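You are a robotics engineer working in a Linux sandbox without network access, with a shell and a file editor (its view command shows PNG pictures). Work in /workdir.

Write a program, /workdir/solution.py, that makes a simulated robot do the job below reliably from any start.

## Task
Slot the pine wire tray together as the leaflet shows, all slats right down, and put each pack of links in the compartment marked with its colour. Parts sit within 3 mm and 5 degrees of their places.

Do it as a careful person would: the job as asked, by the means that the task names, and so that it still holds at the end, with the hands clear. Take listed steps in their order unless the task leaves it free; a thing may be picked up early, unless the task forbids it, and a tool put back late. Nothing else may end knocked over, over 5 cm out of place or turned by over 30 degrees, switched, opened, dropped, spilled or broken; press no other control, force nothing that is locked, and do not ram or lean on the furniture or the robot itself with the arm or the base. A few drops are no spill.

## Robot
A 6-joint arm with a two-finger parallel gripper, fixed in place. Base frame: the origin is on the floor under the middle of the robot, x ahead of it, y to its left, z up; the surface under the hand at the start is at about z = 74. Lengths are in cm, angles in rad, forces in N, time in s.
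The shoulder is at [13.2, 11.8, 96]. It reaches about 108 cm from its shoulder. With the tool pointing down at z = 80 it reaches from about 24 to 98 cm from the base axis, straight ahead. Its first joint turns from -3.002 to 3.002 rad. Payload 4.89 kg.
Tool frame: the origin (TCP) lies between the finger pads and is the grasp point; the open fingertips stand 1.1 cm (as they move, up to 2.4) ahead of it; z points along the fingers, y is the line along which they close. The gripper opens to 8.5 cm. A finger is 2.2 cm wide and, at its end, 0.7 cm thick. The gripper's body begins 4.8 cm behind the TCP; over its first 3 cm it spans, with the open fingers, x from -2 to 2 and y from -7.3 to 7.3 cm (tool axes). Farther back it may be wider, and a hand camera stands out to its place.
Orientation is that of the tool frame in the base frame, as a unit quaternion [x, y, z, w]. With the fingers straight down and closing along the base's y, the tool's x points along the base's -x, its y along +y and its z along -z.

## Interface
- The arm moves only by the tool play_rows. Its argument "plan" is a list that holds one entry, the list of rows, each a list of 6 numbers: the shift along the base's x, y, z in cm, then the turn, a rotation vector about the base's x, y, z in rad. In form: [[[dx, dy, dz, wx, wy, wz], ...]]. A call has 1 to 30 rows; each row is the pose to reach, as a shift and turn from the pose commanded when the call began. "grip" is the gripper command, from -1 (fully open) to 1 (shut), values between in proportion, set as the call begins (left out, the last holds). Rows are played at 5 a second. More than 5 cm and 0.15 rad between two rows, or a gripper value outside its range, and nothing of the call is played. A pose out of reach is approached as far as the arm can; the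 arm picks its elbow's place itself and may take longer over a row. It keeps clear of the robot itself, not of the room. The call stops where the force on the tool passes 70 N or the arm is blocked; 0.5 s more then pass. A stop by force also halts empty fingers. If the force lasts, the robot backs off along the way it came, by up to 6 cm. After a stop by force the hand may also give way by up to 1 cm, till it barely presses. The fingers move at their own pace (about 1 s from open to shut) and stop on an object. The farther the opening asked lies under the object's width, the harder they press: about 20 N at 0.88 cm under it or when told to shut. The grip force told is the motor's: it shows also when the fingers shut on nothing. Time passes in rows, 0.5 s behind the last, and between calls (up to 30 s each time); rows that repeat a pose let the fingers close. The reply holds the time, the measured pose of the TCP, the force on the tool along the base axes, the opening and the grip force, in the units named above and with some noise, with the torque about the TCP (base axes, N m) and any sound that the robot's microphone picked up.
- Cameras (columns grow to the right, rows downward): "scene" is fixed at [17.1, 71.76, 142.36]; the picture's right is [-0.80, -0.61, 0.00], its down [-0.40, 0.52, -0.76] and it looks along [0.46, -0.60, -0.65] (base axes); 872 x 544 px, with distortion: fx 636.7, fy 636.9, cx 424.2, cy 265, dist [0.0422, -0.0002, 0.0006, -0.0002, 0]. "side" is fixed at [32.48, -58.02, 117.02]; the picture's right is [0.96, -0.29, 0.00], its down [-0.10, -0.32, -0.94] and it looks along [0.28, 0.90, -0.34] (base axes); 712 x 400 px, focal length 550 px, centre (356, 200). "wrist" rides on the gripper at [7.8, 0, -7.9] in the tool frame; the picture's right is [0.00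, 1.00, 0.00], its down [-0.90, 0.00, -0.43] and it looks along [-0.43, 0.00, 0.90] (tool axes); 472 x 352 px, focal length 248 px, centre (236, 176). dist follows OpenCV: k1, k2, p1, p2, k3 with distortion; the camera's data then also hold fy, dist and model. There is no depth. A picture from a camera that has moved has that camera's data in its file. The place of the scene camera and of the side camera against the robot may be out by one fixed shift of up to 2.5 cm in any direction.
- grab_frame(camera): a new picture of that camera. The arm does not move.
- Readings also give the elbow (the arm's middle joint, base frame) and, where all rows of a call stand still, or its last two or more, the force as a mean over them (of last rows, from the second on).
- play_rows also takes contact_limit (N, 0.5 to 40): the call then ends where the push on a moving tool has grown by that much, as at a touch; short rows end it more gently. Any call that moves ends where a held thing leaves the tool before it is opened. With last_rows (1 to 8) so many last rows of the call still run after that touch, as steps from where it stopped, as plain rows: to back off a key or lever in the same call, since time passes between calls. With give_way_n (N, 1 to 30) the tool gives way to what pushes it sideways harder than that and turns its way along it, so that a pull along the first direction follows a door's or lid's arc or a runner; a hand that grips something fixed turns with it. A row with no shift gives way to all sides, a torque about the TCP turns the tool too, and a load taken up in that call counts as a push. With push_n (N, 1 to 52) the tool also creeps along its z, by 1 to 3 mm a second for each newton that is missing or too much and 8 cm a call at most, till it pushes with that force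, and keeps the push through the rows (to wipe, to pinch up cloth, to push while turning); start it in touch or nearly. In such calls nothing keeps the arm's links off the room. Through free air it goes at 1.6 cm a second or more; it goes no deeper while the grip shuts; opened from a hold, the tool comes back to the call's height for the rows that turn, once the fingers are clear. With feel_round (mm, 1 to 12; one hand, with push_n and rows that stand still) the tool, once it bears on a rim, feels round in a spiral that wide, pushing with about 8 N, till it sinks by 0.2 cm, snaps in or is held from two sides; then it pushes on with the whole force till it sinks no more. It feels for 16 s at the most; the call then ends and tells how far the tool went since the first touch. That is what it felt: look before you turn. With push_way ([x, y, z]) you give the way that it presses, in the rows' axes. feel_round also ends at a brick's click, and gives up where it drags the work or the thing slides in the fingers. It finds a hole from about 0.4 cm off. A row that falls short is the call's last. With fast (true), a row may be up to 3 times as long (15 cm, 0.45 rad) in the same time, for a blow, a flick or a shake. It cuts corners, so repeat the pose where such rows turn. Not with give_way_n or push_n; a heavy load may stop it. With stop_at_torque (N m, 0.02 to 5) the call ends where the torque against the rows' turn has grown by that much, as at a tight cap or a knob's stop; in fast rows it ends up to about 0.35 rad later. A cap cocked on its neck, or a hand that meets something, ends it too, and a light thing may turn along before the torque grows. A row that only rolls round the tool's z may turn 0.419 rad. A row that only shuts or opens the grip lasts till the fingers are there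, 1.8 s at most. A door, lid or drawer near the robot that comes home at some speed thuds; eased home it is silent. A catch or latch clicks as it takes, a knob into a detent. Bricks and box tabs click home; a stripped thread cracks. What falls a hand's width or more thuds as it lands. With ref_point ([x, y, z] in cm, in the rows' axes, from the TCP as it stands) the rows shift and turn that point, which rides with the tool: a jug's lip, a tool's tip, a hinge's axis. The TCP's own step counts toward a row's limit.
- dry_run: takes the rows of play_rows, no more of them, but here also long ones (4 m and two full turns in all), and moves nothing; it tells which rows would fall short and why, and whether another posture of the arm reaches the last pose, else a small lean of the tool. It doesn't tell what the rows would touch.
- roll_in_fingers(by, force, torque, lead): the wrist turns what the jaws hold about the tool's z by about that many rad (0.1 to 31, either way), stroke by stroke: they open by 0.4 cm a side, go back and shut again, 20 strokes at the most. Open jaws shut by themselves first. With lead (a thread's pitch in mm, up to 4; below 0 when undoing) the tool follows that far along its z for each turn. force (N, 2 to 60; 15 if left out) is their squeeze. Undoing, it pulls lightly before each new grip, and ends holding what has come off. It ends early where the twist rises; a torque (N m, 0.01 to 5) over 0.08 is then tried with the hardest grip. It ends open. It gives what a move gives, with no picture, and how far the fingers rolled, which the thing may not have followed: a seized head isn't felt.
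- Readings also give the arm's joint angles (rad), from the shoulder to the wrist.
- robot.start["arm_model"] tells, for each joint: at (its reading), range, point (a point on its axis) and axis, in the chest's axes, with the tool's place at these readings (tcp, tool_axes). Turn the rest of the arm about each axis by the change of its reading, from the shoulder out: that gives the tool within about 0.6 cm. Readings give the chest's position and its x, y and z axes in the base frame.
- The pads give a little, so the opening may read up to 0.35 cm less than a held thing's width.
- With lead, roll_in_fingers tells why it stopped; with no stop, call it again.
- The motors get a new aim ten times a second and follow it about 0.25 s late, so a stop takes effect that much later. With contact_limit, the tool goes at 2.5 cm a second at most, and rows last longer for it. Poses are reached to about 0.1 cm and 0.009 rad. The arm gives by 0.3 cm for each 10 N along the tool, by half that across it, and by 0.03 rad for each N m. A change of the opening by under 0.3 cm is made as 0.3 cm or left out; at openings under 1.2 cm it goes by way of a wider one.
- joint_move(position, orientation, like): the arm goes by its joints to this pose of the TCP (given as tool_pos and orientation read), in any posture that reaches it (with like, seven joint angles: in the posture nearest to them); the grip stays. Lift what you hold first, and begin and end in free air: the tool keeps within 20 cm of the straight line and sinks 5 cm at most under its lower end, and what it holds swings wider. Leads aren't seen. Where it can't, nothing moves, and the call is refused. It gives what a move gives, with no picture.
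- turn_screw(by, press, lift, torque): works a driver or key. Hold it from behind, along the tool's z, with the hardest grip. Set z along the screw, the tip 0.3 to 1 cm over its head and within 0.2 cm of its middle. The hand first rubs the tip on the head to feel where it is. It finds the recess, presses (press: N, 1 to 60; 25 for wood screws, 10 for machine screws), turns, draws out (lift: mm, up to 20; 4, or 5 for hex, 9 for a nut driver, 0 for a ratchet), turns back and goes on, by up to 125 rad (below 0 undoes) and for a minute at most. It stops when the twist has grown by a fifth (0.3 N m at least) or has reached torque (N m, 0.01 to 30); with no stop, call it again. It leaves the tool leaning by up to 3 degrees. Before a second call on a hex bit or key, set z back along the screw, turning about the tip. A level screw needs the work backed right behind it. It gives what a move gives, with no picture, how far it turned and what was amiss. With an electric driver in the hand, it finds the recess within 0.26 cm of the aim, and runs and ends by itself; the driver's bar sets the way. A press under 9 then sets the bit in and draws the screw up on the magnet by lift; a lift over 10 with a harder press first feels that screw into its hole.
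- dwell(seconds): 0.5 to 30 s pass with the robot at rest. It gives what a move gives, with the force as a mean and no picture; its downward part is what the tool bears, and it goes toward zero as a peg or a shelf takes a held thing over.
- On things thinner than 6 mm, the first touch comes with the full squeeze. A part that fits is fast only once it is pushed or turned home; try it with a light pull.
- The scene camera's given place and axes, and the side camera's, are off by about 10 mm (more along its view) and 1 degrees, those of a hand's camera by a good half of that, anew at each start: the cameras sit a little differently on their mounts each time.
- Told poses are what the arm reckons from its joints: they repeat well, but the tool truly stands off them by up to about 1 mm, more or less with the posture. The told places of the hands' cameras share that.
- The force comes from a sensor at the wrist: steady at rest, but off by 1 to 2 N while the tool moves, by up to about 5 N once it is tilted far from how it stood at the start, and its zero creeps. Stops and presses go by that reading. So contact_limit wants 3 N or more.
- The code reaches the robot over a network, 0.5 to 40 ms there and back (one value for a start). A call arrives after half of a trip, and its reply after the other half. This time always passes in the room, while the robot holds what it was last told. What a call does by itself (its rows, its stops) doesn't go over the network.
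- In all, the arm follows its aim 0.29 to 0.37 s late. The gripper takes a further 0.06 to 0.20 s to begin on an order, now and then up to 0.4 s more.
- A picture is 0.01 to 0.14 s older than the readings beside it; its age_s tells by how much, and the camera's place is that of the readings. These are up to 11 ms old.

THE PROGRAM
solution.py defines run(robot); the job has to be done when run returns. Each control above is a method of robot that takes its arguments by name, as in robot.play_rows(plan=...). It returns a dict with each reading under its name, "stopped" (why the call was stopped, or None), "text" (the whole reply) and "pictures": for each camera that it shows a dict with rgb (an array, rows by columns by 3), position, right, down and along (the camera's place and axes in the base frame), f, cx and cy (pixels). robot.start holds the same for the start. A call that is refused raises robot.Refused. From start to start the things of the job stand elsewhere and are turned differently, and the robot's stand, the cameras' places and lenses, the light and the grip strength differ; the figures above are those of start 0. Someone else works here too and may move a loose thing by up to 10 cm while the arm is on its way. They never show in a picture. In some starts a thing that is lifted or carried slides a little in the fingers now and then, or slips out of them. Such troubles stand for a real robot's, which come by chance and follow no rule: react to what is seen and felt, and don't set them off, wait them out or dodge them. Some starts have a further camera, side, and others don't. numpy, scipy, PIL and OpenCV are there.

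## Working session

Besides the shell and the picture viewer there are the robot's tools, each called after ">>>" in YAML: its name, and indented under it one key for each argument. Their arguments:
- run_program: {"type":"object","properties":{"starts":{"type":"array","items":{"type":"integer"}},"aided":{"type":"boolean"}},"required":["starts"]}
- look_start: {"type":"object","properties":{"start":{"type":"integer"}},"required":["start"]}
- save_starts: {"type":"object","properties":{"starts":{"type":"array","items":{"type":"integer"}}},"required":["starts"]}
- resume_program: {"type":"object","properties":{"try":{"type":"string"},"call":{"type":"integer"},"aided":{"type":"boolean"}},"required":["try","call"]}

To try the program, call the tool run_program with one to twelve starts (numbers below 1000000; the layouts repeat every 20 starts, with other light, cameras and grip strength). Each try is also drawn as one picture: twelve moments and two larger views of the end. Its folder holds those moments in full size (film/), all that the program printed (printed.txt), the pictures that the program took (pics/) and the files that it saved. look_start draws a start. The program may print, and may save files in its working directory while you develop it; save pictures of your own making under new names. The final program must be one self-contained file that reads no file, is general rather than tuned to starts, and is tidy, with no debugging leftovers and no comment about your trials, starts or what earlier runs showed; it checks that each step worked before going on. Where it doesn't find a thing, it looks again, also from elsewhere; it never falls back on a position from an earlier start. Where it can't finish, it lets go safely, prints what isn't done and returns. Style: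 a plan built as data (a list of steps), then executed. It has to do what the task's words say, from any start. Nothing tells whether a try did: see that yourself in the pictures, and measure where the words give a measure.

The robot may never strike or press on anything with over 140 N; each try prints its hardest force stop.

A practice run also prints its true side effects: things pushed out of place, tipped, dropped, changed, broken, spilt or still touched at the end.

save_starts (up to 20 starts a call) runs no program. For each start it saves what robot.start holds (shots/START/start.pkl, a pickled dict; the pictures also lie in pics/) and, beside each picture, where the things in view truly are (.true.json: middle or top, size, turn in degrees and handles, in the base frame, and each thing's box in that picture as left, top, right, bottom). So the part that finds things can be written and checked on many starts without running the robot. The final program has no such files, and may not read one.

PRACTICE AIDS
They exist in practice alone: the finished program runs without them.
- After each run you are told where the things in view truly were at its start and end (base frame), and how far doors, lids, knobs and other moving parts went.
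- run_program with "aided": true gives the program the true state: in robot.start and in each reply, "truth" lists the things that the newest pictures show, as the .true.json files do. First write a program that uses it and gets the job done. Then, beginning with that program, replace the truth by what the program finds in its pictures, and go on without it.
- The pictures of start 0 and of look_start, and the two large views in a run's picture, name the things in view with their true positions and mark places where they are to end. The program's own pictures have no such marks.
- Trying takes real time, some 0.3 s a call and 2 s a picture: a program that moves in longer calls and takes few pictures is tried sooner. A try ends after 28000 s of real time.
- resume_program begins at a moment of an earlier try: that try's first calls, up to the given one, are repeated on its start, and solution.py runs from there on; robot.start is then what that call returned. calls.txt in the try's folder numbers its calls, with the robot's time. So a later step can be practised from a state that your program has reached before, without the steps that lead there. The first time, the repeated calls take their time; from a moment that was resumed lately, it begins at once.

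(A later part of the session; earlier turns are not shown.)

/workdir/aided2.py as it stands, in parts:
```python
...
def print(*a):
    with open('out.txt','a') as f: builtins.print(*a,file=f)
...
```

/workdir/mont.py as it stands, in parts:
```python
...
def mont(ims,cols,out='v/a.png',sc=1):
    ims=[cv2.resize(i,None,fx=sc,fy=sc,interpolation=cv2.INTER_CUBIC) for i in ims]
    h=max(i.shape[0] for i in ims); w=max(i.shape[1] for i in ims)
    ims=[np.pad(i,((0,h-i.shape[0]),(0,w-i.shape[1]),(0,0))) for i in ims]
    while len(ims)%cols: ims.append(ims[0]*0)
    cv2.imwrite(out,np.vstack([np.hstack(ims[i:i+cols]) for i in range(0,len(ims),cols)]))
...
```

```bash
cd /workdir && cat cal0.py rect.py mont.py show.py && python show.py | head -150
```

```text
import pickle,numpy as np,cv2
from scipy.spatial.transform import Rotation as Rot
from scipy.optimize import least_squares
from scipy.ndimage import map_coordinates, gaussian_filter1d
from mont import mont
L=pickle.load(open('runs/003_start0/log.pkl','rb'))
P=[o['pictures']['wrist'] for o in L if 'wrist' in o['pictures']]
def cam(p,c):
    R=np.array([p['right'],p['down'],p['along']]).T; u,_,v=np.linalg.svd(R); R=u@v
    return p['position']+R@c[:3], R@Rot.from_rotvec(c[3:6]).as_matrix()
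def proj(p,c,X):
    t,R=cam(p,c); q=(X-t)@R
    f=p['f']*(1+(c[6] if len(c)>6 else 0))
    u=q[...,:2]/q[...,2:]
    if len(c)>7: u=u*(1+c[7]*(u**2).sum(-1,keepdims=True))
    return u*f+[p['cx']-.5,p['cy']-.5]
mask=np.median([p['rgb'].max(2) for p in P[:24]],0); sd=np.max([p['rgb'].max(2) for p in P[:24]],0)
M=np.zeros((352,472),np.uint8)
cv2.fillPoly(M,[np.array([(0,270),(60,265),(95,215),(125,200),(160,200),(162,260),(135,320),(345,320),(320,260),(320,200),(355,200),(390,225),(415,265),(472,270),(472,352),(0,352)])],1)
def model(g):
    x,y,z,yaw,dx,dy,r=g
    pts=[];nr=[];cl=[]
    for i in (-1,1):
        for j in (-1,0,1):
            if (i,j)==(-1,0): continue
            for a in np.linspace(0,2*np.pi,36,endpoint=False):
                n=np.array([np.cos(a),np.sin(a),0]); pts.append([i*dx,j*dy,0]+r*n); nr.append(-n); cl.append(0)
    for s in (-1,1):
        for t in np.linspace(-.95,.95,30):
            pts.append([s*9.2,t*13.3,0]); nr.append([s,0,0]); cl.append(1)
            pts.append([t*9.2,s*13.3,0]); nr.append([0,s,0]); cl.append(1)
    R=Rot.from_euler('z',yaw)
    return R.apply(pts)+[x,y,z],R.apply(nr),np.array(cl)
def meas(p,c,X,N,w):
    u=proj(p,c,X); T=np.cross([0,0,1],N); t=proj(p,c,X+.01*T)-u; n=np.c_[t[:,1],-t[:,0]]; n/=np.linalg.norm(n,axis=1)[:,None]
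    n*=np.sign((n*(proj(p,c,X+.01*N)-u)).sum(1))[:,None]
    s=np.arange(-w,w+.01,.25); q=u[:,None]+s[None,:,None]*n[:,None]
    im=p['rgb'].min(2).astype(float)
    v=map_coordinates(im,[q[...,1],q[...,0]],order=3,mode='nearest'); g=-gaussian_filter1d(v,2.5,axis=1,order=1,mode='nearest')*4
    k=g[:,1:-1].argmax(1)+1; i=np.arange(len(k)); a,b,d=g[i,k-1],g[i,k],g[i,k+1]
    o=s[k]+.25*np.clip(.5*(a-d)/(a-2*b+d-1e-9),-1,1)
    ok=(b>12)&(map_coordinates(M,[q[...,1],q[...,0]],order=0,cval=1).max(1)==0)
    return u+o[:,None]*n,n,ok
if __name__=='__main__':
  for extra in (1,0):
    V=P[:24]
    x=np.r_[np.zeros(8),68,21,76.4,0,3.8,7.6,2.4,0,0]
    for w in (10,6,3,2,2):
        X,N,cl=model(x[8:15]); ms=[]
        for p in V:
            m=meas(p,x[:8],X,N,w); t,R=cam(p,x[:8]); ms.append((m[0],m[1],m[2]&((X-t)@R[:,2]>3)))
        def res(x,split=False):
            X,N,cl=model(x[8:15])
            r=[(((proj(p,x[:8],X)-m[0])*m[1]).sum(1)+x[15+cl])[m[2]] for p,m in zip(V,ms)]
            return r if split else np.concatenate(r+[x[6:8]*(1 if extra else 1e6)])
        x=least_squares(res,x,loss='cauchy',f_scale=w/6,x_scale='jac').x
    print(x.round(4)); print([round(float(np.median(abs(r))*1.48),2) for r in res(x,True)])
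  np.save('cal0.npy',x)
from cal0 import *
x=np.load('cal0.npy'); c=x[:6]; O=x[8:11]-[68,21,76.4]
def rect(p,o,u,v,ur,vr,s=40,grid=True):
    a=np.arange(ur[0],ur[1],1/s); b=np.arange(vr[1],vr[0],-1/s)
    X=np.array(o)+O+a[None,:,None]*np.array(u)+b[:,None,None]*np.array(v)
    q=proj(p,c,X).astype(np.float32)
    im=cv2.remap(p['rgb'][...,::-1].copy(),q[...,0],q[...,1],cv2.INTER_CUBIC)
    if grid:
      for i in range(int(np.ceil(ur[0])),int(ur[1])+1):
        for j in range(int(np.ceil(vr[0])),int(vr[1])+1):
            cv2.circle(im,(round((i-ur[0])*s),round((vr[1]-j)*s)),2 if i%5==0 else 1,(255,0,255),-1)
    return im
if __name__=='__main__':
    mont([rect(P[14],[64.5,40.7,75],[1,0,0],[0,0,1],(-14,14),(-1,7),64),rect(P[15],[64.5,40.7,75],[1,0,0],[0,0,1],(-14,14),(-1,7),64),rect(P[18],[64.5,3.3,75],[1,0,0],[0,0,1],(-14,14),(-1,7),64)],1)
    lin=lambda a:(a/255.)**2.2
    np.set_printoptions(linewidth=200,precision=2,suppress=True)
    for k in (7,5,2):
        im=lin(rect(P[k],[68,21,76.4],[1,0,0],[0,1,0],(-1,1.01),(-4,0),20,False)[...,1]); print(im.mean(0))
    for k,r in ((7,(-13.6,-12)),(10,(-13.6,-12)),(10,(12,13.6)),(14,(12,13.6)),(17,(-13.6,-12))):
        im=lin(rect(P[k],[68,21,76.4],[0,1,0],[1,0,0],r,(-.15,.15),20,False)[...,1]); print(r,im.mean(0))
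    for k in (10,):
        im=lin(rect(P[k],[68-7.6,21,76.4],[1,0,0],[0,1,0],(-1,1.01),(-4,0),20,False)[...,1]); print(im.mean(0))
    mont([cv2.resize(P[18]['rgb'][90:200,220:340,::-1],None,fx=7,fy=7,interpolation=cv2.INTER_CUBIC),cv2.resize(P[10]['rgb'][10:120,30:150,::-1],None,fx=7,fy=7,interpolation=cv2.INTER_CUBIC)],2,'v/b.png')
import cv2,numpy as np,sys
def mont(ims,cols,out='v/a.png',sc=1):
    ims=[cv2.resize(i,None,fx=sc,fy=sc,interpolation=cv2.INTER_CUBIC) for i in ims]
    h=max(i.shape[0] for i in ims); w=max(i.shape[1] for i in ims)
    ims=[np.pad(i,((0,h-i.shape[0]),(0,w-i.shape[1]),(0,0))) for i in ims]
    while len(ims)%cols: ims.append(ims[0]*0)
    cv2.imwrite(out,np.vstack([np.hstack(ims[i:i+cols]) for i in range(0,len(ims),cols)]))
if __name__=='__main__':
    mont([cv2.imread(f) for f in sys.argv[3:]],int(sys.argv[1]),sc=float(sys.argv[2]))
import pickle,json,numpy as np
for s in range(20):
    d=pickle.load(open(f'shots/{s}/start.pkl','rb'))
    if s==0:
        for k,v in d.items():
            if k!='pictures': print(k,v)
        for c,p in d['pictures'].items(): print(c,{k:(v if k!='rgb' else v.shape) for k,v in p.items()})
    print('=====',s,d['tool_pos'],d['orientation'],d['chest position'] if 'chest position' in d else '',{c:(p['position'],p['rgb'].shape,p['f']) for c,p in d['pictures'].items()})
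    T={}
    for c in ('scene','side','wrist'):
        for t in json.load(open(f'shots/{s}/pics/000_{c}.true.json'))['things']:
            T[(t['name'],tuple(t.get('centre',[])))]=t
    for t in T.values(): print('  ',t['name'],t.get('centre'),t.get('size'),t.get('yaw'),t.get('tilt'))
stopped None
text t: 0.0
tool_pos: [59.23, -16.89, 100.16]
orientation: [0.0, 1.0, 0.0, 0.001]
contact_force: [0.0, 0.0, 0.0]
moment: [0.0, 0.0, 0.0]
grip_width: 8.51
gripper_force: 0.1
joint angles: [-0.55, 0.175, 0.0, 1.747, 1.923, 1.571, -0.55]
elbow: [12.71, -3.29, 137.9]
chest position: [0.03, -0.01, 96.02]
chest axes: [[1.0, 0.0004, 0.0], [-0.0004, 1.0, 0.0], [0.0, 0.0, 1.0]]
t 0.0
tool_pos [59.23, -16.89, 100.16]
orientation [0.0, 1.0, 0.0, 0.001]
contact_force [0.0, 0.0, 0.0]
moment [0.0, 0.0, 0.0]
grip_width 8.51
gripper_force 0.1
joint angles [-0.55, 0.175, 0.0, 1.747, 1.923, 1.571, -0.55]
elbow [12.71, -3.29, 137.9]
chest position [0.03, -0.01, 96.02]
chest axes [[1.0, 0.0004, 0.0], [-0.0004, 1.0, 0.0], [0.0, 0.0, 1.0]]
arm_model {'at': [-0.55013, 0.17488, 0.0, 1.74777, 1.92388, 1.57045, -0.55013], 'range': [[-2.96706, 2.96706], [-1.65806, 1.95477], [0.0, 0.0], [0.03491, 2.86234], [-1.15192, 4.76475], [-2.96706, 2.96706], [-3.05433, 3.05433]], 'point': [[6.0, 0.0, 0.0], [13.21, 11.76, 0.0], [13.21, 11.76, 0.0], [12.67, -3.27, 41.85], [44.04, -22.51, 28.34], [50.68, -11.68, 28.34], [59.22, -16.91, 18.35]], 'axis': [[0.0, 0.0, 1.0], [0.5227, 0.8525, 0.0], [0.0, 0.0, 0.0], [0.5227, 0.8525, 0.0], [-0.5227, -0.8525, 0.0], [-0.8525, 0.5227, -0.0011], [0.0011, -0.0003, -1.0]], 'slides': [False, False, False, False, False, False, False], 'tcp': [59.23, -16.91, 4.15], 'tool_axes': [[-1.0, -0.0001, -0.0011], [-0.0001, 1.0, -0.0003], [0.0011, -0.0003, -1.0]]}
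scene {'position': array([ 17.1 ,  71.76, 142.36]), 'right': array([-0.7955, -0.606 ,  0.    ]), 'down': array([-0.3964,  0.5203, -0.7564]), 'along': array([ 0.4584, -0.6017, -0.6541]), 'f': 636.7, 'cx': 424.2, 'cy': 265.0, 'fy': 636.9, 'dist': array([ 0.0422, -0.0002,  0.0006, -0.0002,  0.    ]), 'model': 'radial', 'age_s': 0.031, 'rgb': (544, 872, 3)}
wrist {'position': array([ 51.43, -16.93, 108.03]), 'right': array([-1.4e-03,  1.0e+00, -3.0e-04]), 'down': array([0.902 , 0.0013, 0.4317]), 'along': array([ 4.317e-01,  3.000e-04, -9.020e-01]), 'f': 248.2, 'cx': 236.0, 'cy': 176.0, 'age_s': 0.03, 'rgb': (352, 472, 3)}
side {'position': array([ 32.48, -58.02, 117.02]), 'right': array([ 0.9563, -0.2924,  0.    ]), 'down': array([-0.0993, -0.3248, -0.9405]), 'along': array([ 0.275 ,  0.8994, -0.3397]), 'f': 549.5, 'cx': 356.0, 'cy': 200.0, 'age_s': 0.026, 'rgb': (400, 712, 3)}
===== 0 [59.23, -16.89, 100.16] [0.0, 1.0, 0.0, 0.001] [0.03, -0.01, 96.02] {'scene': (array([ 17.1 ,  71.76, 142.36]), (544, 872, 3), 636.7), 'wrist': (array([ 51.43, -16.93, 108.03]), (352, 472, 3), 248.2), 'side': (array([ 32.48, -58.02, 117.02]), (400, 712, 3), 549.5)}
   long notched slat [64.5, 41.0, 77.9] [25.4, 0.6, 5.8] 0.0 0
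   long notched slat [64.5, 45.5, 77.9] [25.4, 0.6, 5.8] 0.0 0
   long notched slat [64.5, 50.0, 77.9] [25.4, 0.6, 5.8] 0.0 0
   short notched slat [64.5, 3.0, 77.5] [0.6, 17.8, 5.0] -90.0 0
   short notched slat [64.5, -1.0, 77.5] [0.6, 17.8, 5.0] -90.0 0
   short notched slat [64.5, -5.0, 77.5] [0.6, 17.8, 5.0] -90.0 0
   short notched slat [64.5, -9.0, 77.5] [0.6, 17.8, 5.0] -90.0 0
   red link pack [52.5, 18.5, 76.1] [5.8, 2.6, 2.2] 0.0 0
   blue link pack [46.6, 30.6, 75.1] [5.8, 2.6, 2.2] 89.0 0
   black link pack [45.1, 23.2, 75.1] [5.8, 2.6, 2.2] 71.0 0
   green link pack [52.5, 8.5, 76.1] [5.8, 2.6, 2.2] 0.0 0
   white link pack [52.5, 28.5, 76.1] [5.8, 2.6, 2.2] 0.0 0
   yellow link pack [52.5, 13.5, 76.1] [5.8, 2.6, 2.2] 0.0 0
   white face plate [74.0, -49.5, 75.7] [11.8, 7.9, 0.9] -90.0 0
===== 1 [63.71, -1.72, 105.86] [0.0, 1.0, 0.001, 0.0] [-0.0, -0.0, 96.02] {'scene': (array([ -0.86,  66.56, 183.68]), (544, 872, 3), 735.5), 'wrist': (array([ 56.01,  -1.79, 113.82]), (352, 472, 3), 248.2), 'side': (array([  6.72,  81.11, 108.4 ]), (400, 712, 3), 549.5)}
   long notched slat [69.5, 41.0, 77.9] [25.4, 0.6, 5.8] 0.0 0
   long notched slat [69.5, 45.5, 77.9] [25.4, 0.6, 5.8] 0.0 0
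   long notched slat [69.5, 50.0, 77.9] [25.4, 0.6, 5.8] 0.0 0
   short notched slat [69.5, 3.0, 77.5] [0.6, 17.8, 5.0] -90.0 0
   short notched slat [69.5, -1.0, 77.5] [0.6, 17.8, 5.0] -90.0 0
   short notched slat [69.5, -5.0, 77.5] [0.6, 17.8, 5.0] -90.0 0
   short notched slat [69.5, -9.0, 77.5] [0.6, 17.8, 5.0] -90.0 0
   red link pack [57.5, 18.5, 76.1] [5.8, 2.6, 2.2] 0.0 0
   blue link pack [53.1, 34.8, 76.1] [5.8, 2.6, 2.2] 55.0 0
   black link pack [51.3, 22.0, 75.1] [5.8, 2.6, 2.2] 83.0 0
   green link pack [57.5, 8.5, 76.1] [5.8, 2.6, 2.2] 0.0 0
   white link pack [57.5, 28.5, 76.1] [5.8, 2.6, 2.2] 0.0 0
   yellow link pack [57.5, 13.5, 76.1] [5.8, 2.6, 2.2] 0.0 0
   grooved pine floor [73.0, 21.0, 75.7] [26.6, 18.4, 1.4] -90.0 0
   tray kit board [69.5, 21.0, 75.3] [70.0, 33.0, 2.6] -90.0 0
===== 2 [25.92, 42.3, 105.59] [-0.001, 1.0, -0.001, 0.0] [-0.0, -0.01, 95.99] {'scene': (array([ 44.88, -17.01, 164.15]), (544, 872, 3), 694.6), 'wrist': (array([ 18.23,  42.27, 113.55]), (352, 472, 3), 248.2), 'side': (array([ 30.34, 107.57, 119.45]), (400, 712, 3), 549.5)}
   long notched slat [74.5, 51.0, 77.9] [25.4, 0.6, 5.8] 0.0 0
   long notched slat [74.5, 55.5, 77.9] [25.4, 0.6, 5.8] 0.0 0
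   long notched slat [74.5, 60.0, 77.9] [25.4, 0.6, 5.8] 0.0 0
   short notched slat [74.5, 13.0, 77.5] [0.6, 17.8, 5.0] -90.0 0
   short notched slat [74.5, 9.0, 77.5] [0.6, 17.8, 5.0] -90.0 0
   short notched slat [74.5, 5.0, 77.5] [0.6, 17.8, 5.0] -90.0 0
   short notched slat [74.5, 1.0, 77.5] [0.6, 17.8, 5.0] -90.0 0
   red link pack [62.5, 28.5, 76.1] [5.8, 2.6, 2.2] 0.0 0
   blue link pack [63.2, 45.6, 76.1] [5.8, 2.6, 2.2] 129.0 0
   black link pack [55.6, 35.4, 75.1] [5.8, 2.6, 2.2] -91.0 0
   green link pack [62.5, 18.5, 76.1] [5.8, 2.6, 2.2] 0.0 0
   white link pack [62.5, 38.5, 76.1] [5.8, 2.6, 2.2] 0.0 0
   yellow link pack [62.5, 23.5, 76.1] [5.8, 2.6, 2.2] 0.0 0
===== 3 [48.64, 38.65, 107.41] [0.0, 1.0, -0.001, -0.001] [-0.01, -0.0, 96.01] {'scene': (array([  6.67, -29.71, 183.03]), (544, 872, 3), 735.5), 'wrist': (array([ 40.95,  38.61, 115.37]), (352, 472, 3), 248.2), 'side': (array([ 33.51, -89.39, 120.1 ]), (400, 712, 3), 549.5)}
   long notched slat [69.5, 41.0, 77.9] [25.4, 0.6, 5.8] 0.0 0
   long notched slat [69.5, 45.5, 77.9] [25.4, 0.6, 5.8] 0.0 0
   long notched slat [69.5, 50.0, 77.9] [25.4, 0.6, 5.8] 0.0 0
   short notched slat [69.5, 3.0, 77.5] [0.6, 17.8, 5.0] -90.0 0
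   short notched slat [69.5, -1.0, 77.5] [0.6, 17.8, 5.0] -90.0 0
   short notched slat [69.5, -5.0, 77.5] [0.6, 17.8, 5.0] -90.0 0
   short notched slat [69.5, -9.0, 77.5] [0.6, 17.8, 5.0] -90.0 0
   red link pack [57.5, 18.5, 76.1] [5.8, 2.6, 2.2] 0.0 0
   blue link pack [51.4, 33.9, 75.7] [5.8, 2.6, 2.2] 154.0 15
   black link pack [57.5, 23.5, 76.1] [5.8, 2.6, 2.2] 0.0 0
   green link pack [57.5, 8.5, 76.1] [5.8, 2.6, 2.2] 0.0 0
   white link pack [57.5, 28.5, 76.1] [5.8, 2.6, 2.2] 0.0 0
   yellow link pack [57.5, 13.5, 76.1] [5.8, 2.6, 2.2] 0.0 0
   tray kit board [69.5, 21.0, 75.3] [70.0, 33.0, 2.6] -90.0 0
   grooved pine floor [73.0, 21.0, 75.7] [26.6, 18.4, 1.4] -90.0 0
===== 4 [38.57, 40.4, 101.65] [-0.001, 1.0, 0.0, -0.001] [-0.03, -0.0, 95.99] {'scene': (array([ 39.84, -43.41, 142.96]), (544, 872, 3), 682.7), 'wrist': (array([ 30.9 ,  40.36, 109.6 ]), (352, 472, 3), 248.2), 'side': (array([ 19.69,  90.97, 114.15]), (400, 712, 3), 549.5)}
   long notched slat [69.5, 41.0, 77.9] [25.4, 0.6, 5.8] 0.0 0
   long notched slat [69.5, 45.5, 77.9] [25.4, 0.6, 5.8] 0.0 0
   long notched slat [69.5, 50.0, 77.9] [25.4, 0.6, 5.8] 0.0 0
   short notched slat [69.5, 3.0, 77.5] [0.6, 17.8, 5.0] -90.0 0
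   short notched slat [69.5, -1.0, 77.5] [0.6, 17.8, 5.0] -90.0 0
   short notched slat [69.5, -5.0, 77.5] [0.6, 17.8, 5.0] -90.0 0
   short notched slat [69.5, -9.0, 77.5] [0.6, 17.8, 5.0] -90.0 0
   red link pack [57.5, 18.5, 76.1] [5.8, 2.6, 2.2] 0.0 0
   blue link pack [57.5, 33.5, 76.1] [5.8, 2.6, 2.2] 0.0 0
   black link pack [50.5, 26.4, 75.1] [5.8, 2.6, 2.2] -86.0 0
   green link pack [57.5, 8.5, 76.1] [5.8, 2.6, 2.2] 0.0 0
   white link pack [57.5, 28.5, 76.1] [5.8, 2.6, 2.2] 0.0 0
   yellow link pack [57.5, 13.5, 76.1] [5.8, 2.6, 2.2] 0.0 0
===== 5 [57.18, -24.57, 108.81] [-0.001, 1.0, -0.001, 0.0] [-0.0, 0.01, 96.0] {'scene': (array([ 41.06,  85.62, 176.28]), (544, 872, 3), 735.5), 'wrist': (array([ 49.5 , -24.61, 116.75]), (352, 472, 3), 248.2), 'side': (array([ 18.36,  68.57, 115.01]), (400, 712, 3), 549.5)}
   long notched slat [79.5, 31.0, 77.9] [25.4, 0.6, 5.8] 0.0 0
   long notched slat [79.5, 35.5, 77.9] [25.4, 0.6, 5.8] 0.0 0
   long notched slat [79.5, 40.0, 77.9] [25.4, 0.6, 5.8] 0.0 0
   short notched slat [79.5, -7.0, 77.5] [0.6, 17.8, 5.0] -90.0 0
   short notched slat [79.5, -11.0, 77.5] [0.6, 17.8, 5.0] -90.0 0
   short notched slat [79.5, -15.0, 77.5] [0.6, 17.8, 5.0] -90.0 0
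   short notched slat [79.5, -19.0, 77.5] [0.6, 17.8, 5.0] -90.0 0
   red link pack [67.5, 8.5, 76.1] [5.8, 2.6, 2.2] 0.0 0
   blue link pack [66.6, 26.8, 76.1] [5.8, 2.6, 2.2] -173.0 0
   black link pack [60.5, 11.2, 75.1] [5.8, 2.6, 2.2] 112.0 0
   green link pack [65.5, -1.5, 76.1] [5.8, 2.6, 2.2] -154.0 0
   white link pack [68.8, 16.3, 76.1] [5.8, 2.6, 2.2] 58.0 0
   yellow link pack [67.5, 3.5, 76.1] [5.8, 2.6, 2.2] 0.0 0
===== 6 [47.12, -24.31, 101.84] [0.0, 1.0, 0.0, 0.0] [0.01, -0.0, 95.99] {'scene': (array([ 43.57,  78.8 , 132.49]), (544, 872, 3), 629.9), 'wrist': (array([ 39.43, -24.33, 109.77]), (352, 472, 3), 248.2), 'side': (array([ 20.35, -57.81, 120.95]), (400, 712, 3), 549.5)}
   long notched slat [69.5, 31.0, 77.9] [25.4, 0.6, 5.8] 0.0 0
   long notched slat [69.5, 35.5, 77.9] [25.4, 0.6, 5.8] 0.0 0
   long notched slat [69.5, 40.0, 77.9] [25.4, 0.6, 5.8] 0.0 0
   short notched slat [69.5, -7.0, 77.5] [0.6, 17.8, 5.0] -90.0 0
   short notched slat [69.5, -11.0, 77.5] [0.6, 17.8, 5.0] -90.0 0
   short notched slat [69.5, -15.0, 77.5] [0.6, 17.8, 5.0] -90.0 0
   short notched slat [69.5, -19.0, 77.5] [0.6, 17.8, 5.0] -90.0 0
   red link pack [57.5, 8.5, 76.1] [5.8, 2.6, 2.2] 0.0 0
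   blue link pack [56.3, 27.0, 76.1] [5.8, 2.6, 2.2] 13.0 0
   black link pack [50.4, 11.1, 75.1] [5.8, 2.6, 2.2] -90.0 60
   green link pack [50.7, -1.0, 75.1] [5.8, 2.6, 2.2] -71.0 0
   white link pack [50.7, 18.3, 75.6] [5.8, 2.6, 2.2] 3.0 12
   yellow link pack [57.5, 3.5, 76.1] [5.8, 2.6, 2.2] 0.0 0
===== 7 [58.1, -24.09, 103.56] [-0.001, 1.0, -0.001, 0.0] [-0.01, -0.01, 96.01] {'scene': (array([  2.66,  98.26, 157.57]), (544, 872, 3), 735.5), 'wrist': (array([ 50.39, -24.16, 111.53]), (352, 472, 3), 248.2), 'side': (array([ 38.77, -61.4 , 122.81]), (400, 712, 3), 549.5)}
   long notched slat [69.5, 46.0, 77.9] [25.4, 0.6, 5.8] 0.0 0
   long notched slat [69.5, 50.5, 77.9] [25.4, 0.6, 5.8] 0.0 0
   long notched slat [69.5, 55.0, 77.9] [25.4, 0.6, 5.8] 0.0 0
   short notched slat [69.5, 8.0, 77.5] [0.6, 17.8, 5.0] -90.0 0
   short notched slat [69.5, 4.0, 77.5] [0.6, 17.8, 5.0] -90.0 0
   short notched slat [69.5, 0.0, 77.5] [0.6, 17.8, 5.0] -90.0 0
   short notched slat [69.5, -4.0, 77.5] [0.6, 17.8, 5.0] -90.0 0
   red link pack [57.5, 23.5, 76.1] [5.8, 2.6, 2.2] 0.0 0
   blue link pack [51.3, 40.5, 75.7] [5.8, 2.6, 2.2] -151.0 15
   black link pack [57.5, 28.5, 76.1] [5.8, 2.6, 2.2] 0.0 0
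   green link pack [52.3, 14.0, 75.9] [5.8, 2.6, 2.2] -163.0 19
   white link pack [57.5, 33.5, 76.1] [5.8, 2.6, 2.2] 0.0 0
   yellow link pack [50.0, 20.1, 75.1] [5.8, 2.6, 2.2] 89.0 60
   white face plate [79.0, -44.5, 75.7] [11.8, 7.9, 0.9] -90.0 0
===== 8 [36.71, 28.44, 105.36] [-0.001, 1.0, 0.0, 0.0] [-0.0, -0.0, 95.99] {'scene': (array([ 31.1 , -10.54, 158.23]), (544, 872, 3), 735.5), 'wrist': (array([ 29.03,  28.36, 113.3 ]), (352, 472, 3), 248.2), 'side': (array([ 16.6 , -37.01, 106.73]), (400, 712, 3), 549.5)}
   long notched slat [84.5, 46.0, 77.9] [25.4, 0.6, 5.8] 0.0 0
   long notched slat [84.5, 50.5, 77.9] [25.4, 0.6, 5.8] 0.0 0
   long notched slat [84.5, 55.0, 77.9] [25.4, 0.6, 5.8] 0.0 0
   short notched slat [84.5, 8.0, 77.5] [0.6, 17.8, 5.0] -90.0 0Traceback (most recent call last):
  File "/workdir/show.py", line 13, in <module>
    for t in T.values(): print('  ',t['name'],t.get('centre'),t.get('size'),t.get('yaw'),t.get('tilt'))
                         ~~~~~^^^^^^^^^^^^^^^^^^^^^^^^^^^^^^^^^^^^^^^^^^^^^^^^^^^^^^^^^^^^^^^^^^^^^^^^^
BrokenPipeError: [Errno 32] Broken pipe
```

```bash
cd /workdir && python mont.py 4 0.55 $(for s in 0 1 2 3 4 5 6 7 8 9 10 11 12 13 14 15 16 17 18 19; do echo shots/$s/pics/000_scene.png; done)
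```

```text
(no output)
```

View /workdir/v/a.png

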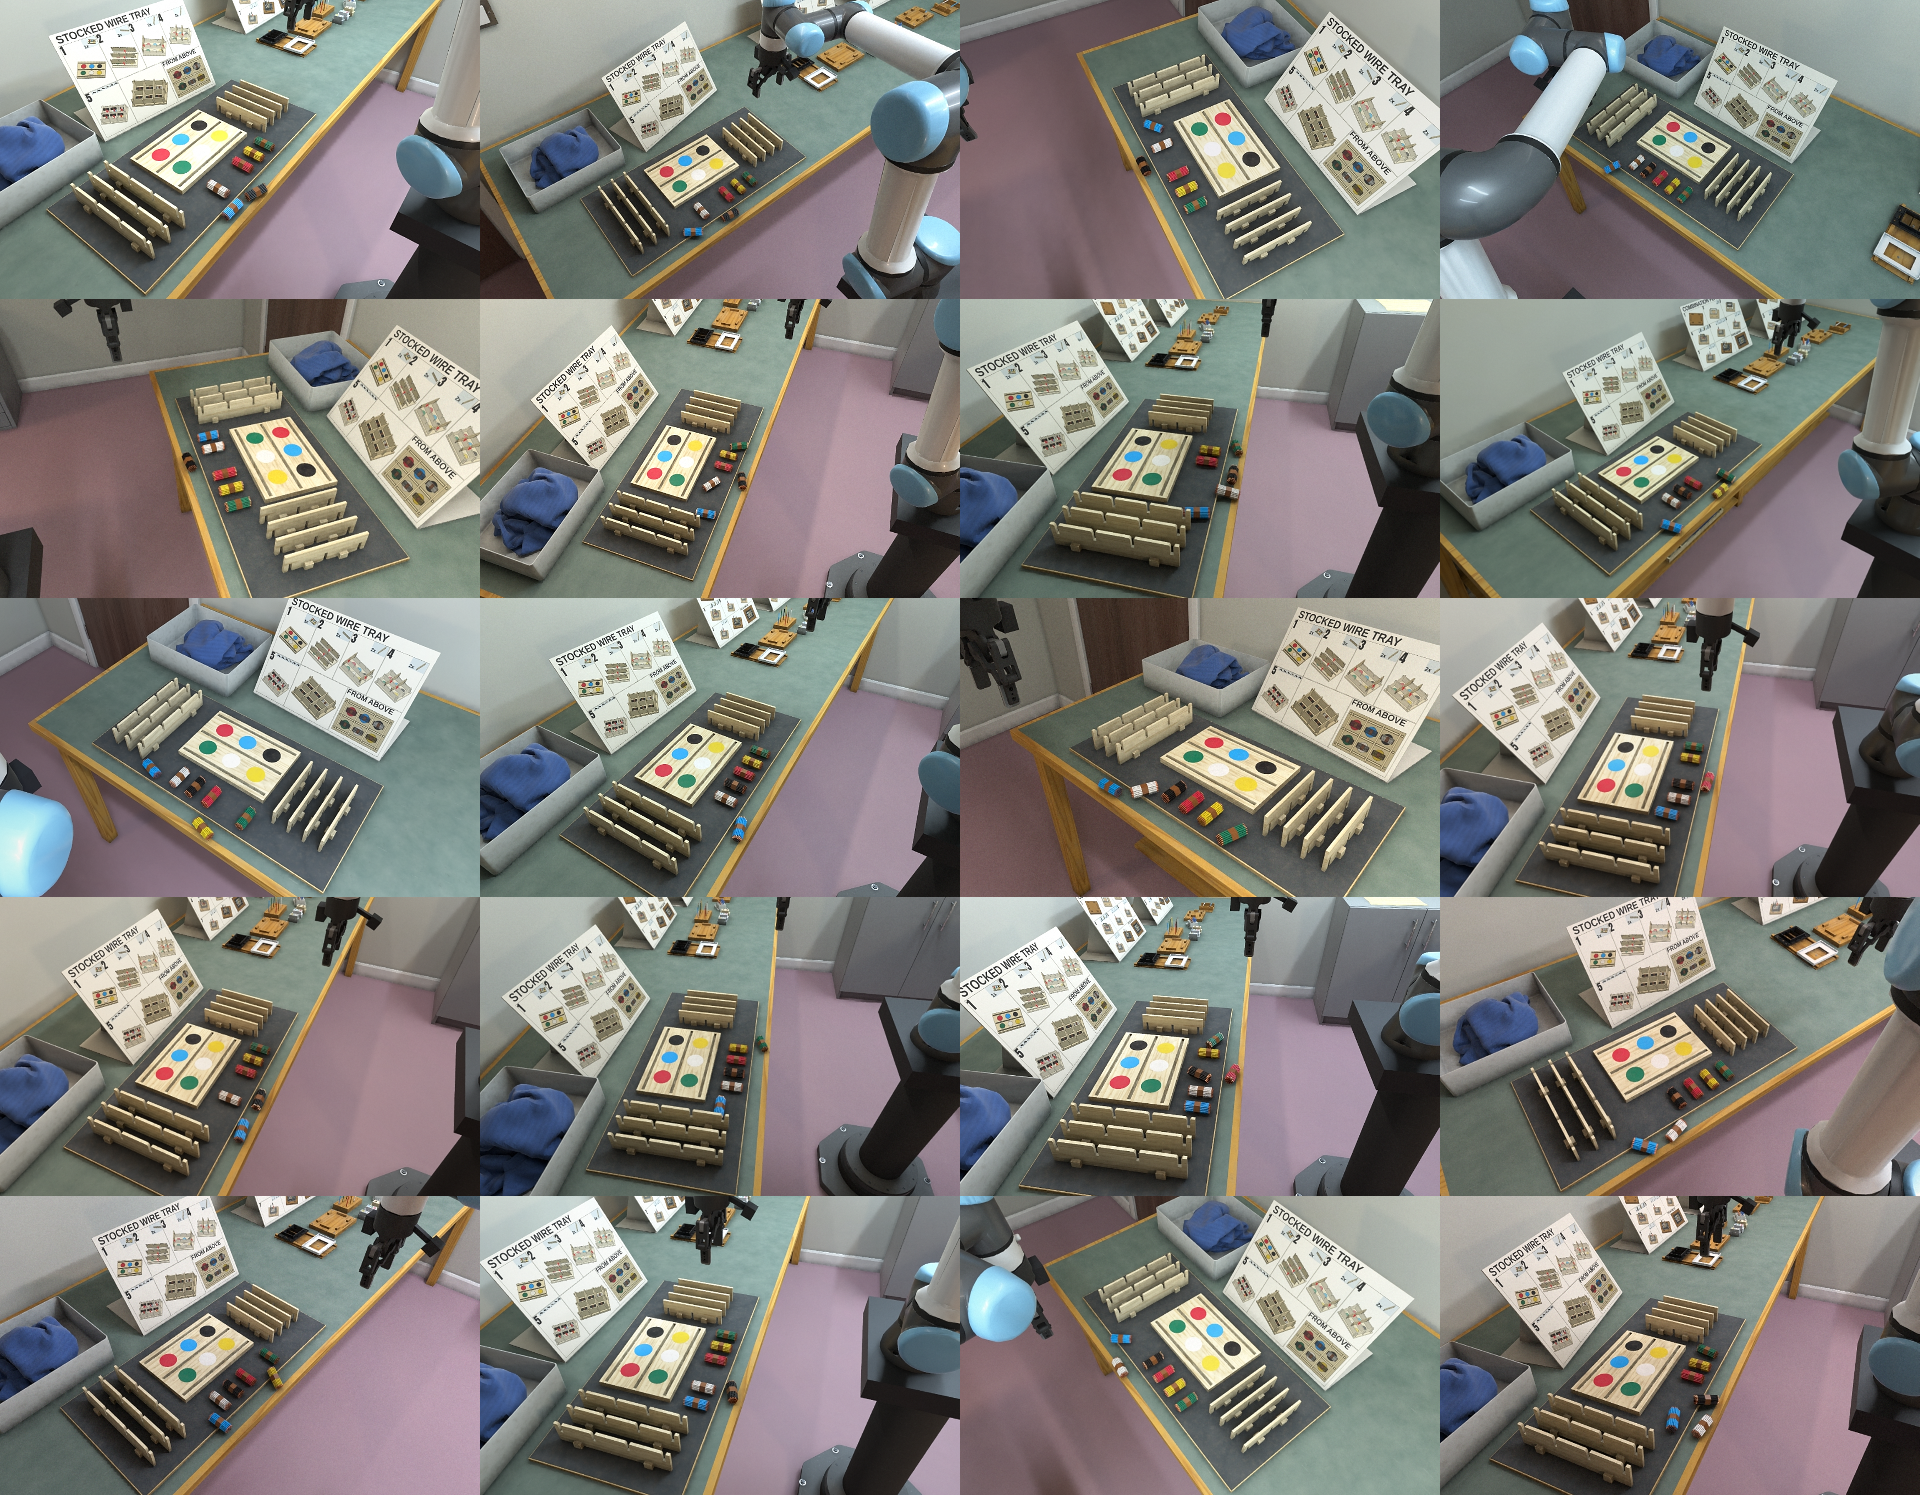

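```bash
cd /workdir && cat > ll.py <<'E'
import pickle,sys,cv2,numpy as np
from mont import mont
L=pickle.load(open(sys.argv[1],'rb'))
if len(sys.argv)==2:
    print([(i,o['tag'],list(o['pictures'])[0][:2]) for i,o in enumerate(L)])
else:
    ims=[]
    for i in map(int,sys.argv[4:]):
        im=list(L[i]['pictures'].values())[0]['rgb'][...,::-1].copy(); cv2.putText(im,f"{i} {L[i]['tag']}",(5,340),0,.5,(255,0,255),1); ims.append(im)
    mont(ims,int(sys.argv[2]),sc=float(sys.argv[3]))
E
python ll.py runs/006_start6/log.pkl
```

```text
[(0, 'floor', 'wr'), (1, 'cal', 'wr'), (2, 'cal', 'wr'), (3, 'cal', 'wr'), (4, 'cal', 'wr'), (5, 'cal', 'wr'), (6, 'rack', 'wr'), (7, 'rack', 'wr'), (8, 'long above', 'wr'), (9, 'long grip', 'wr'), (10, 'long over', 'wr'), (11, 'long over', 'sc'), (12, 'long hover', 'wr'), (13, 'long above', 'wr'), (14, 'long grip', 'wr'), (15, 'long over', 'wr'), (16, 'long over', 'sc'), (17, 'long hover', 'wr'), (18, 'long above', 'wr'), (19, 'long grip', 'wr'), (20, 'long over', 'wr'), (21, 'long over', 'sc'), (22, 'long hover', 'wr'), (23, 'short above', 'wr'), (24, 'short grip', 'wr'), (25, 'short over', 'wr'), (26, 'short over', 'sc'), (27, 'short hover', 'wr'), (28, 'short above', 'wr'), (29, 'short grip', 'wr'), (30, 'short over', 'wr'), (31, 'short over', 'sc'), (32, 'short hover', 'wr'), (33, 'short above', 'wr'), (34, 'short grip', 'wr'), (35, 'short over', 'wr'), (36, 'short over', 'sc'), (37, 'short hover', 'wr'), (38, 'short above', 'wr'), (39, 'short grip', 'wr'), (40, 'short over', 'wr'), (41, 'short over', 'sc'), (42, 'short hover', 'wr'), (43, 'floor', 'wr'), (44, 'black look1', 'wr'), (45, 'black look2', 'wr'), (46, 'black down', 'wr'), (47, 'black grip', 'wr'), (48, 'black over', 'wr'), (49, 'black out', 'wr'), (50, 'floor', 'wr'), (51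, 'white look1', 'wr'), (52, 'white look2', 'wr'), (53, 'white down', 'wr'), (54, 'white grip', 'wr'), (55, 'white over', 'wr'), (56, 'white out', 'wr'), (57, 'floor', 'wr'), (58, 'green look1', 'wr'), (59, 'green look2', 'wr'), (60, 'floor', 'wr'), (61, 'yellow look1', 'wr'), (62, 'yellow look2', 'wr'), (63, 'yellow down', 'wr'), (64, 'yellow grip', 'wr'), (65, 'yellow over', 'wr'), (66, 'yellow out', 'wr'), (67, 'floor', 'wr'), (68, 'red look1', 'wr'), (69, 'red look2', 'wr'), (70, 'red down', 'wr'), (71, 'red grip', 'wr'), (72, 'red over', 'wr'), (73, 'red out', 'wr'), (74, 'floor', 'wr'), (75, 'blue look1', 'wr'), (76, 'blue look2', 'wr'), (77, 'blue down', 'wr'), (78, 'blue grip', 'wr'), (79, 'blue over', 'wr'), (80, 'blue out', 'wr'), (81, 'floor', 'wr')]
```

```bash
cd /workdir && python ll.py runs/006_start6/log.pkl 4 1 0 1 2 3 6 7 8 9 10 22 23 24 42 43 44 45 47 48 49 81
```

```text
(no output)
```

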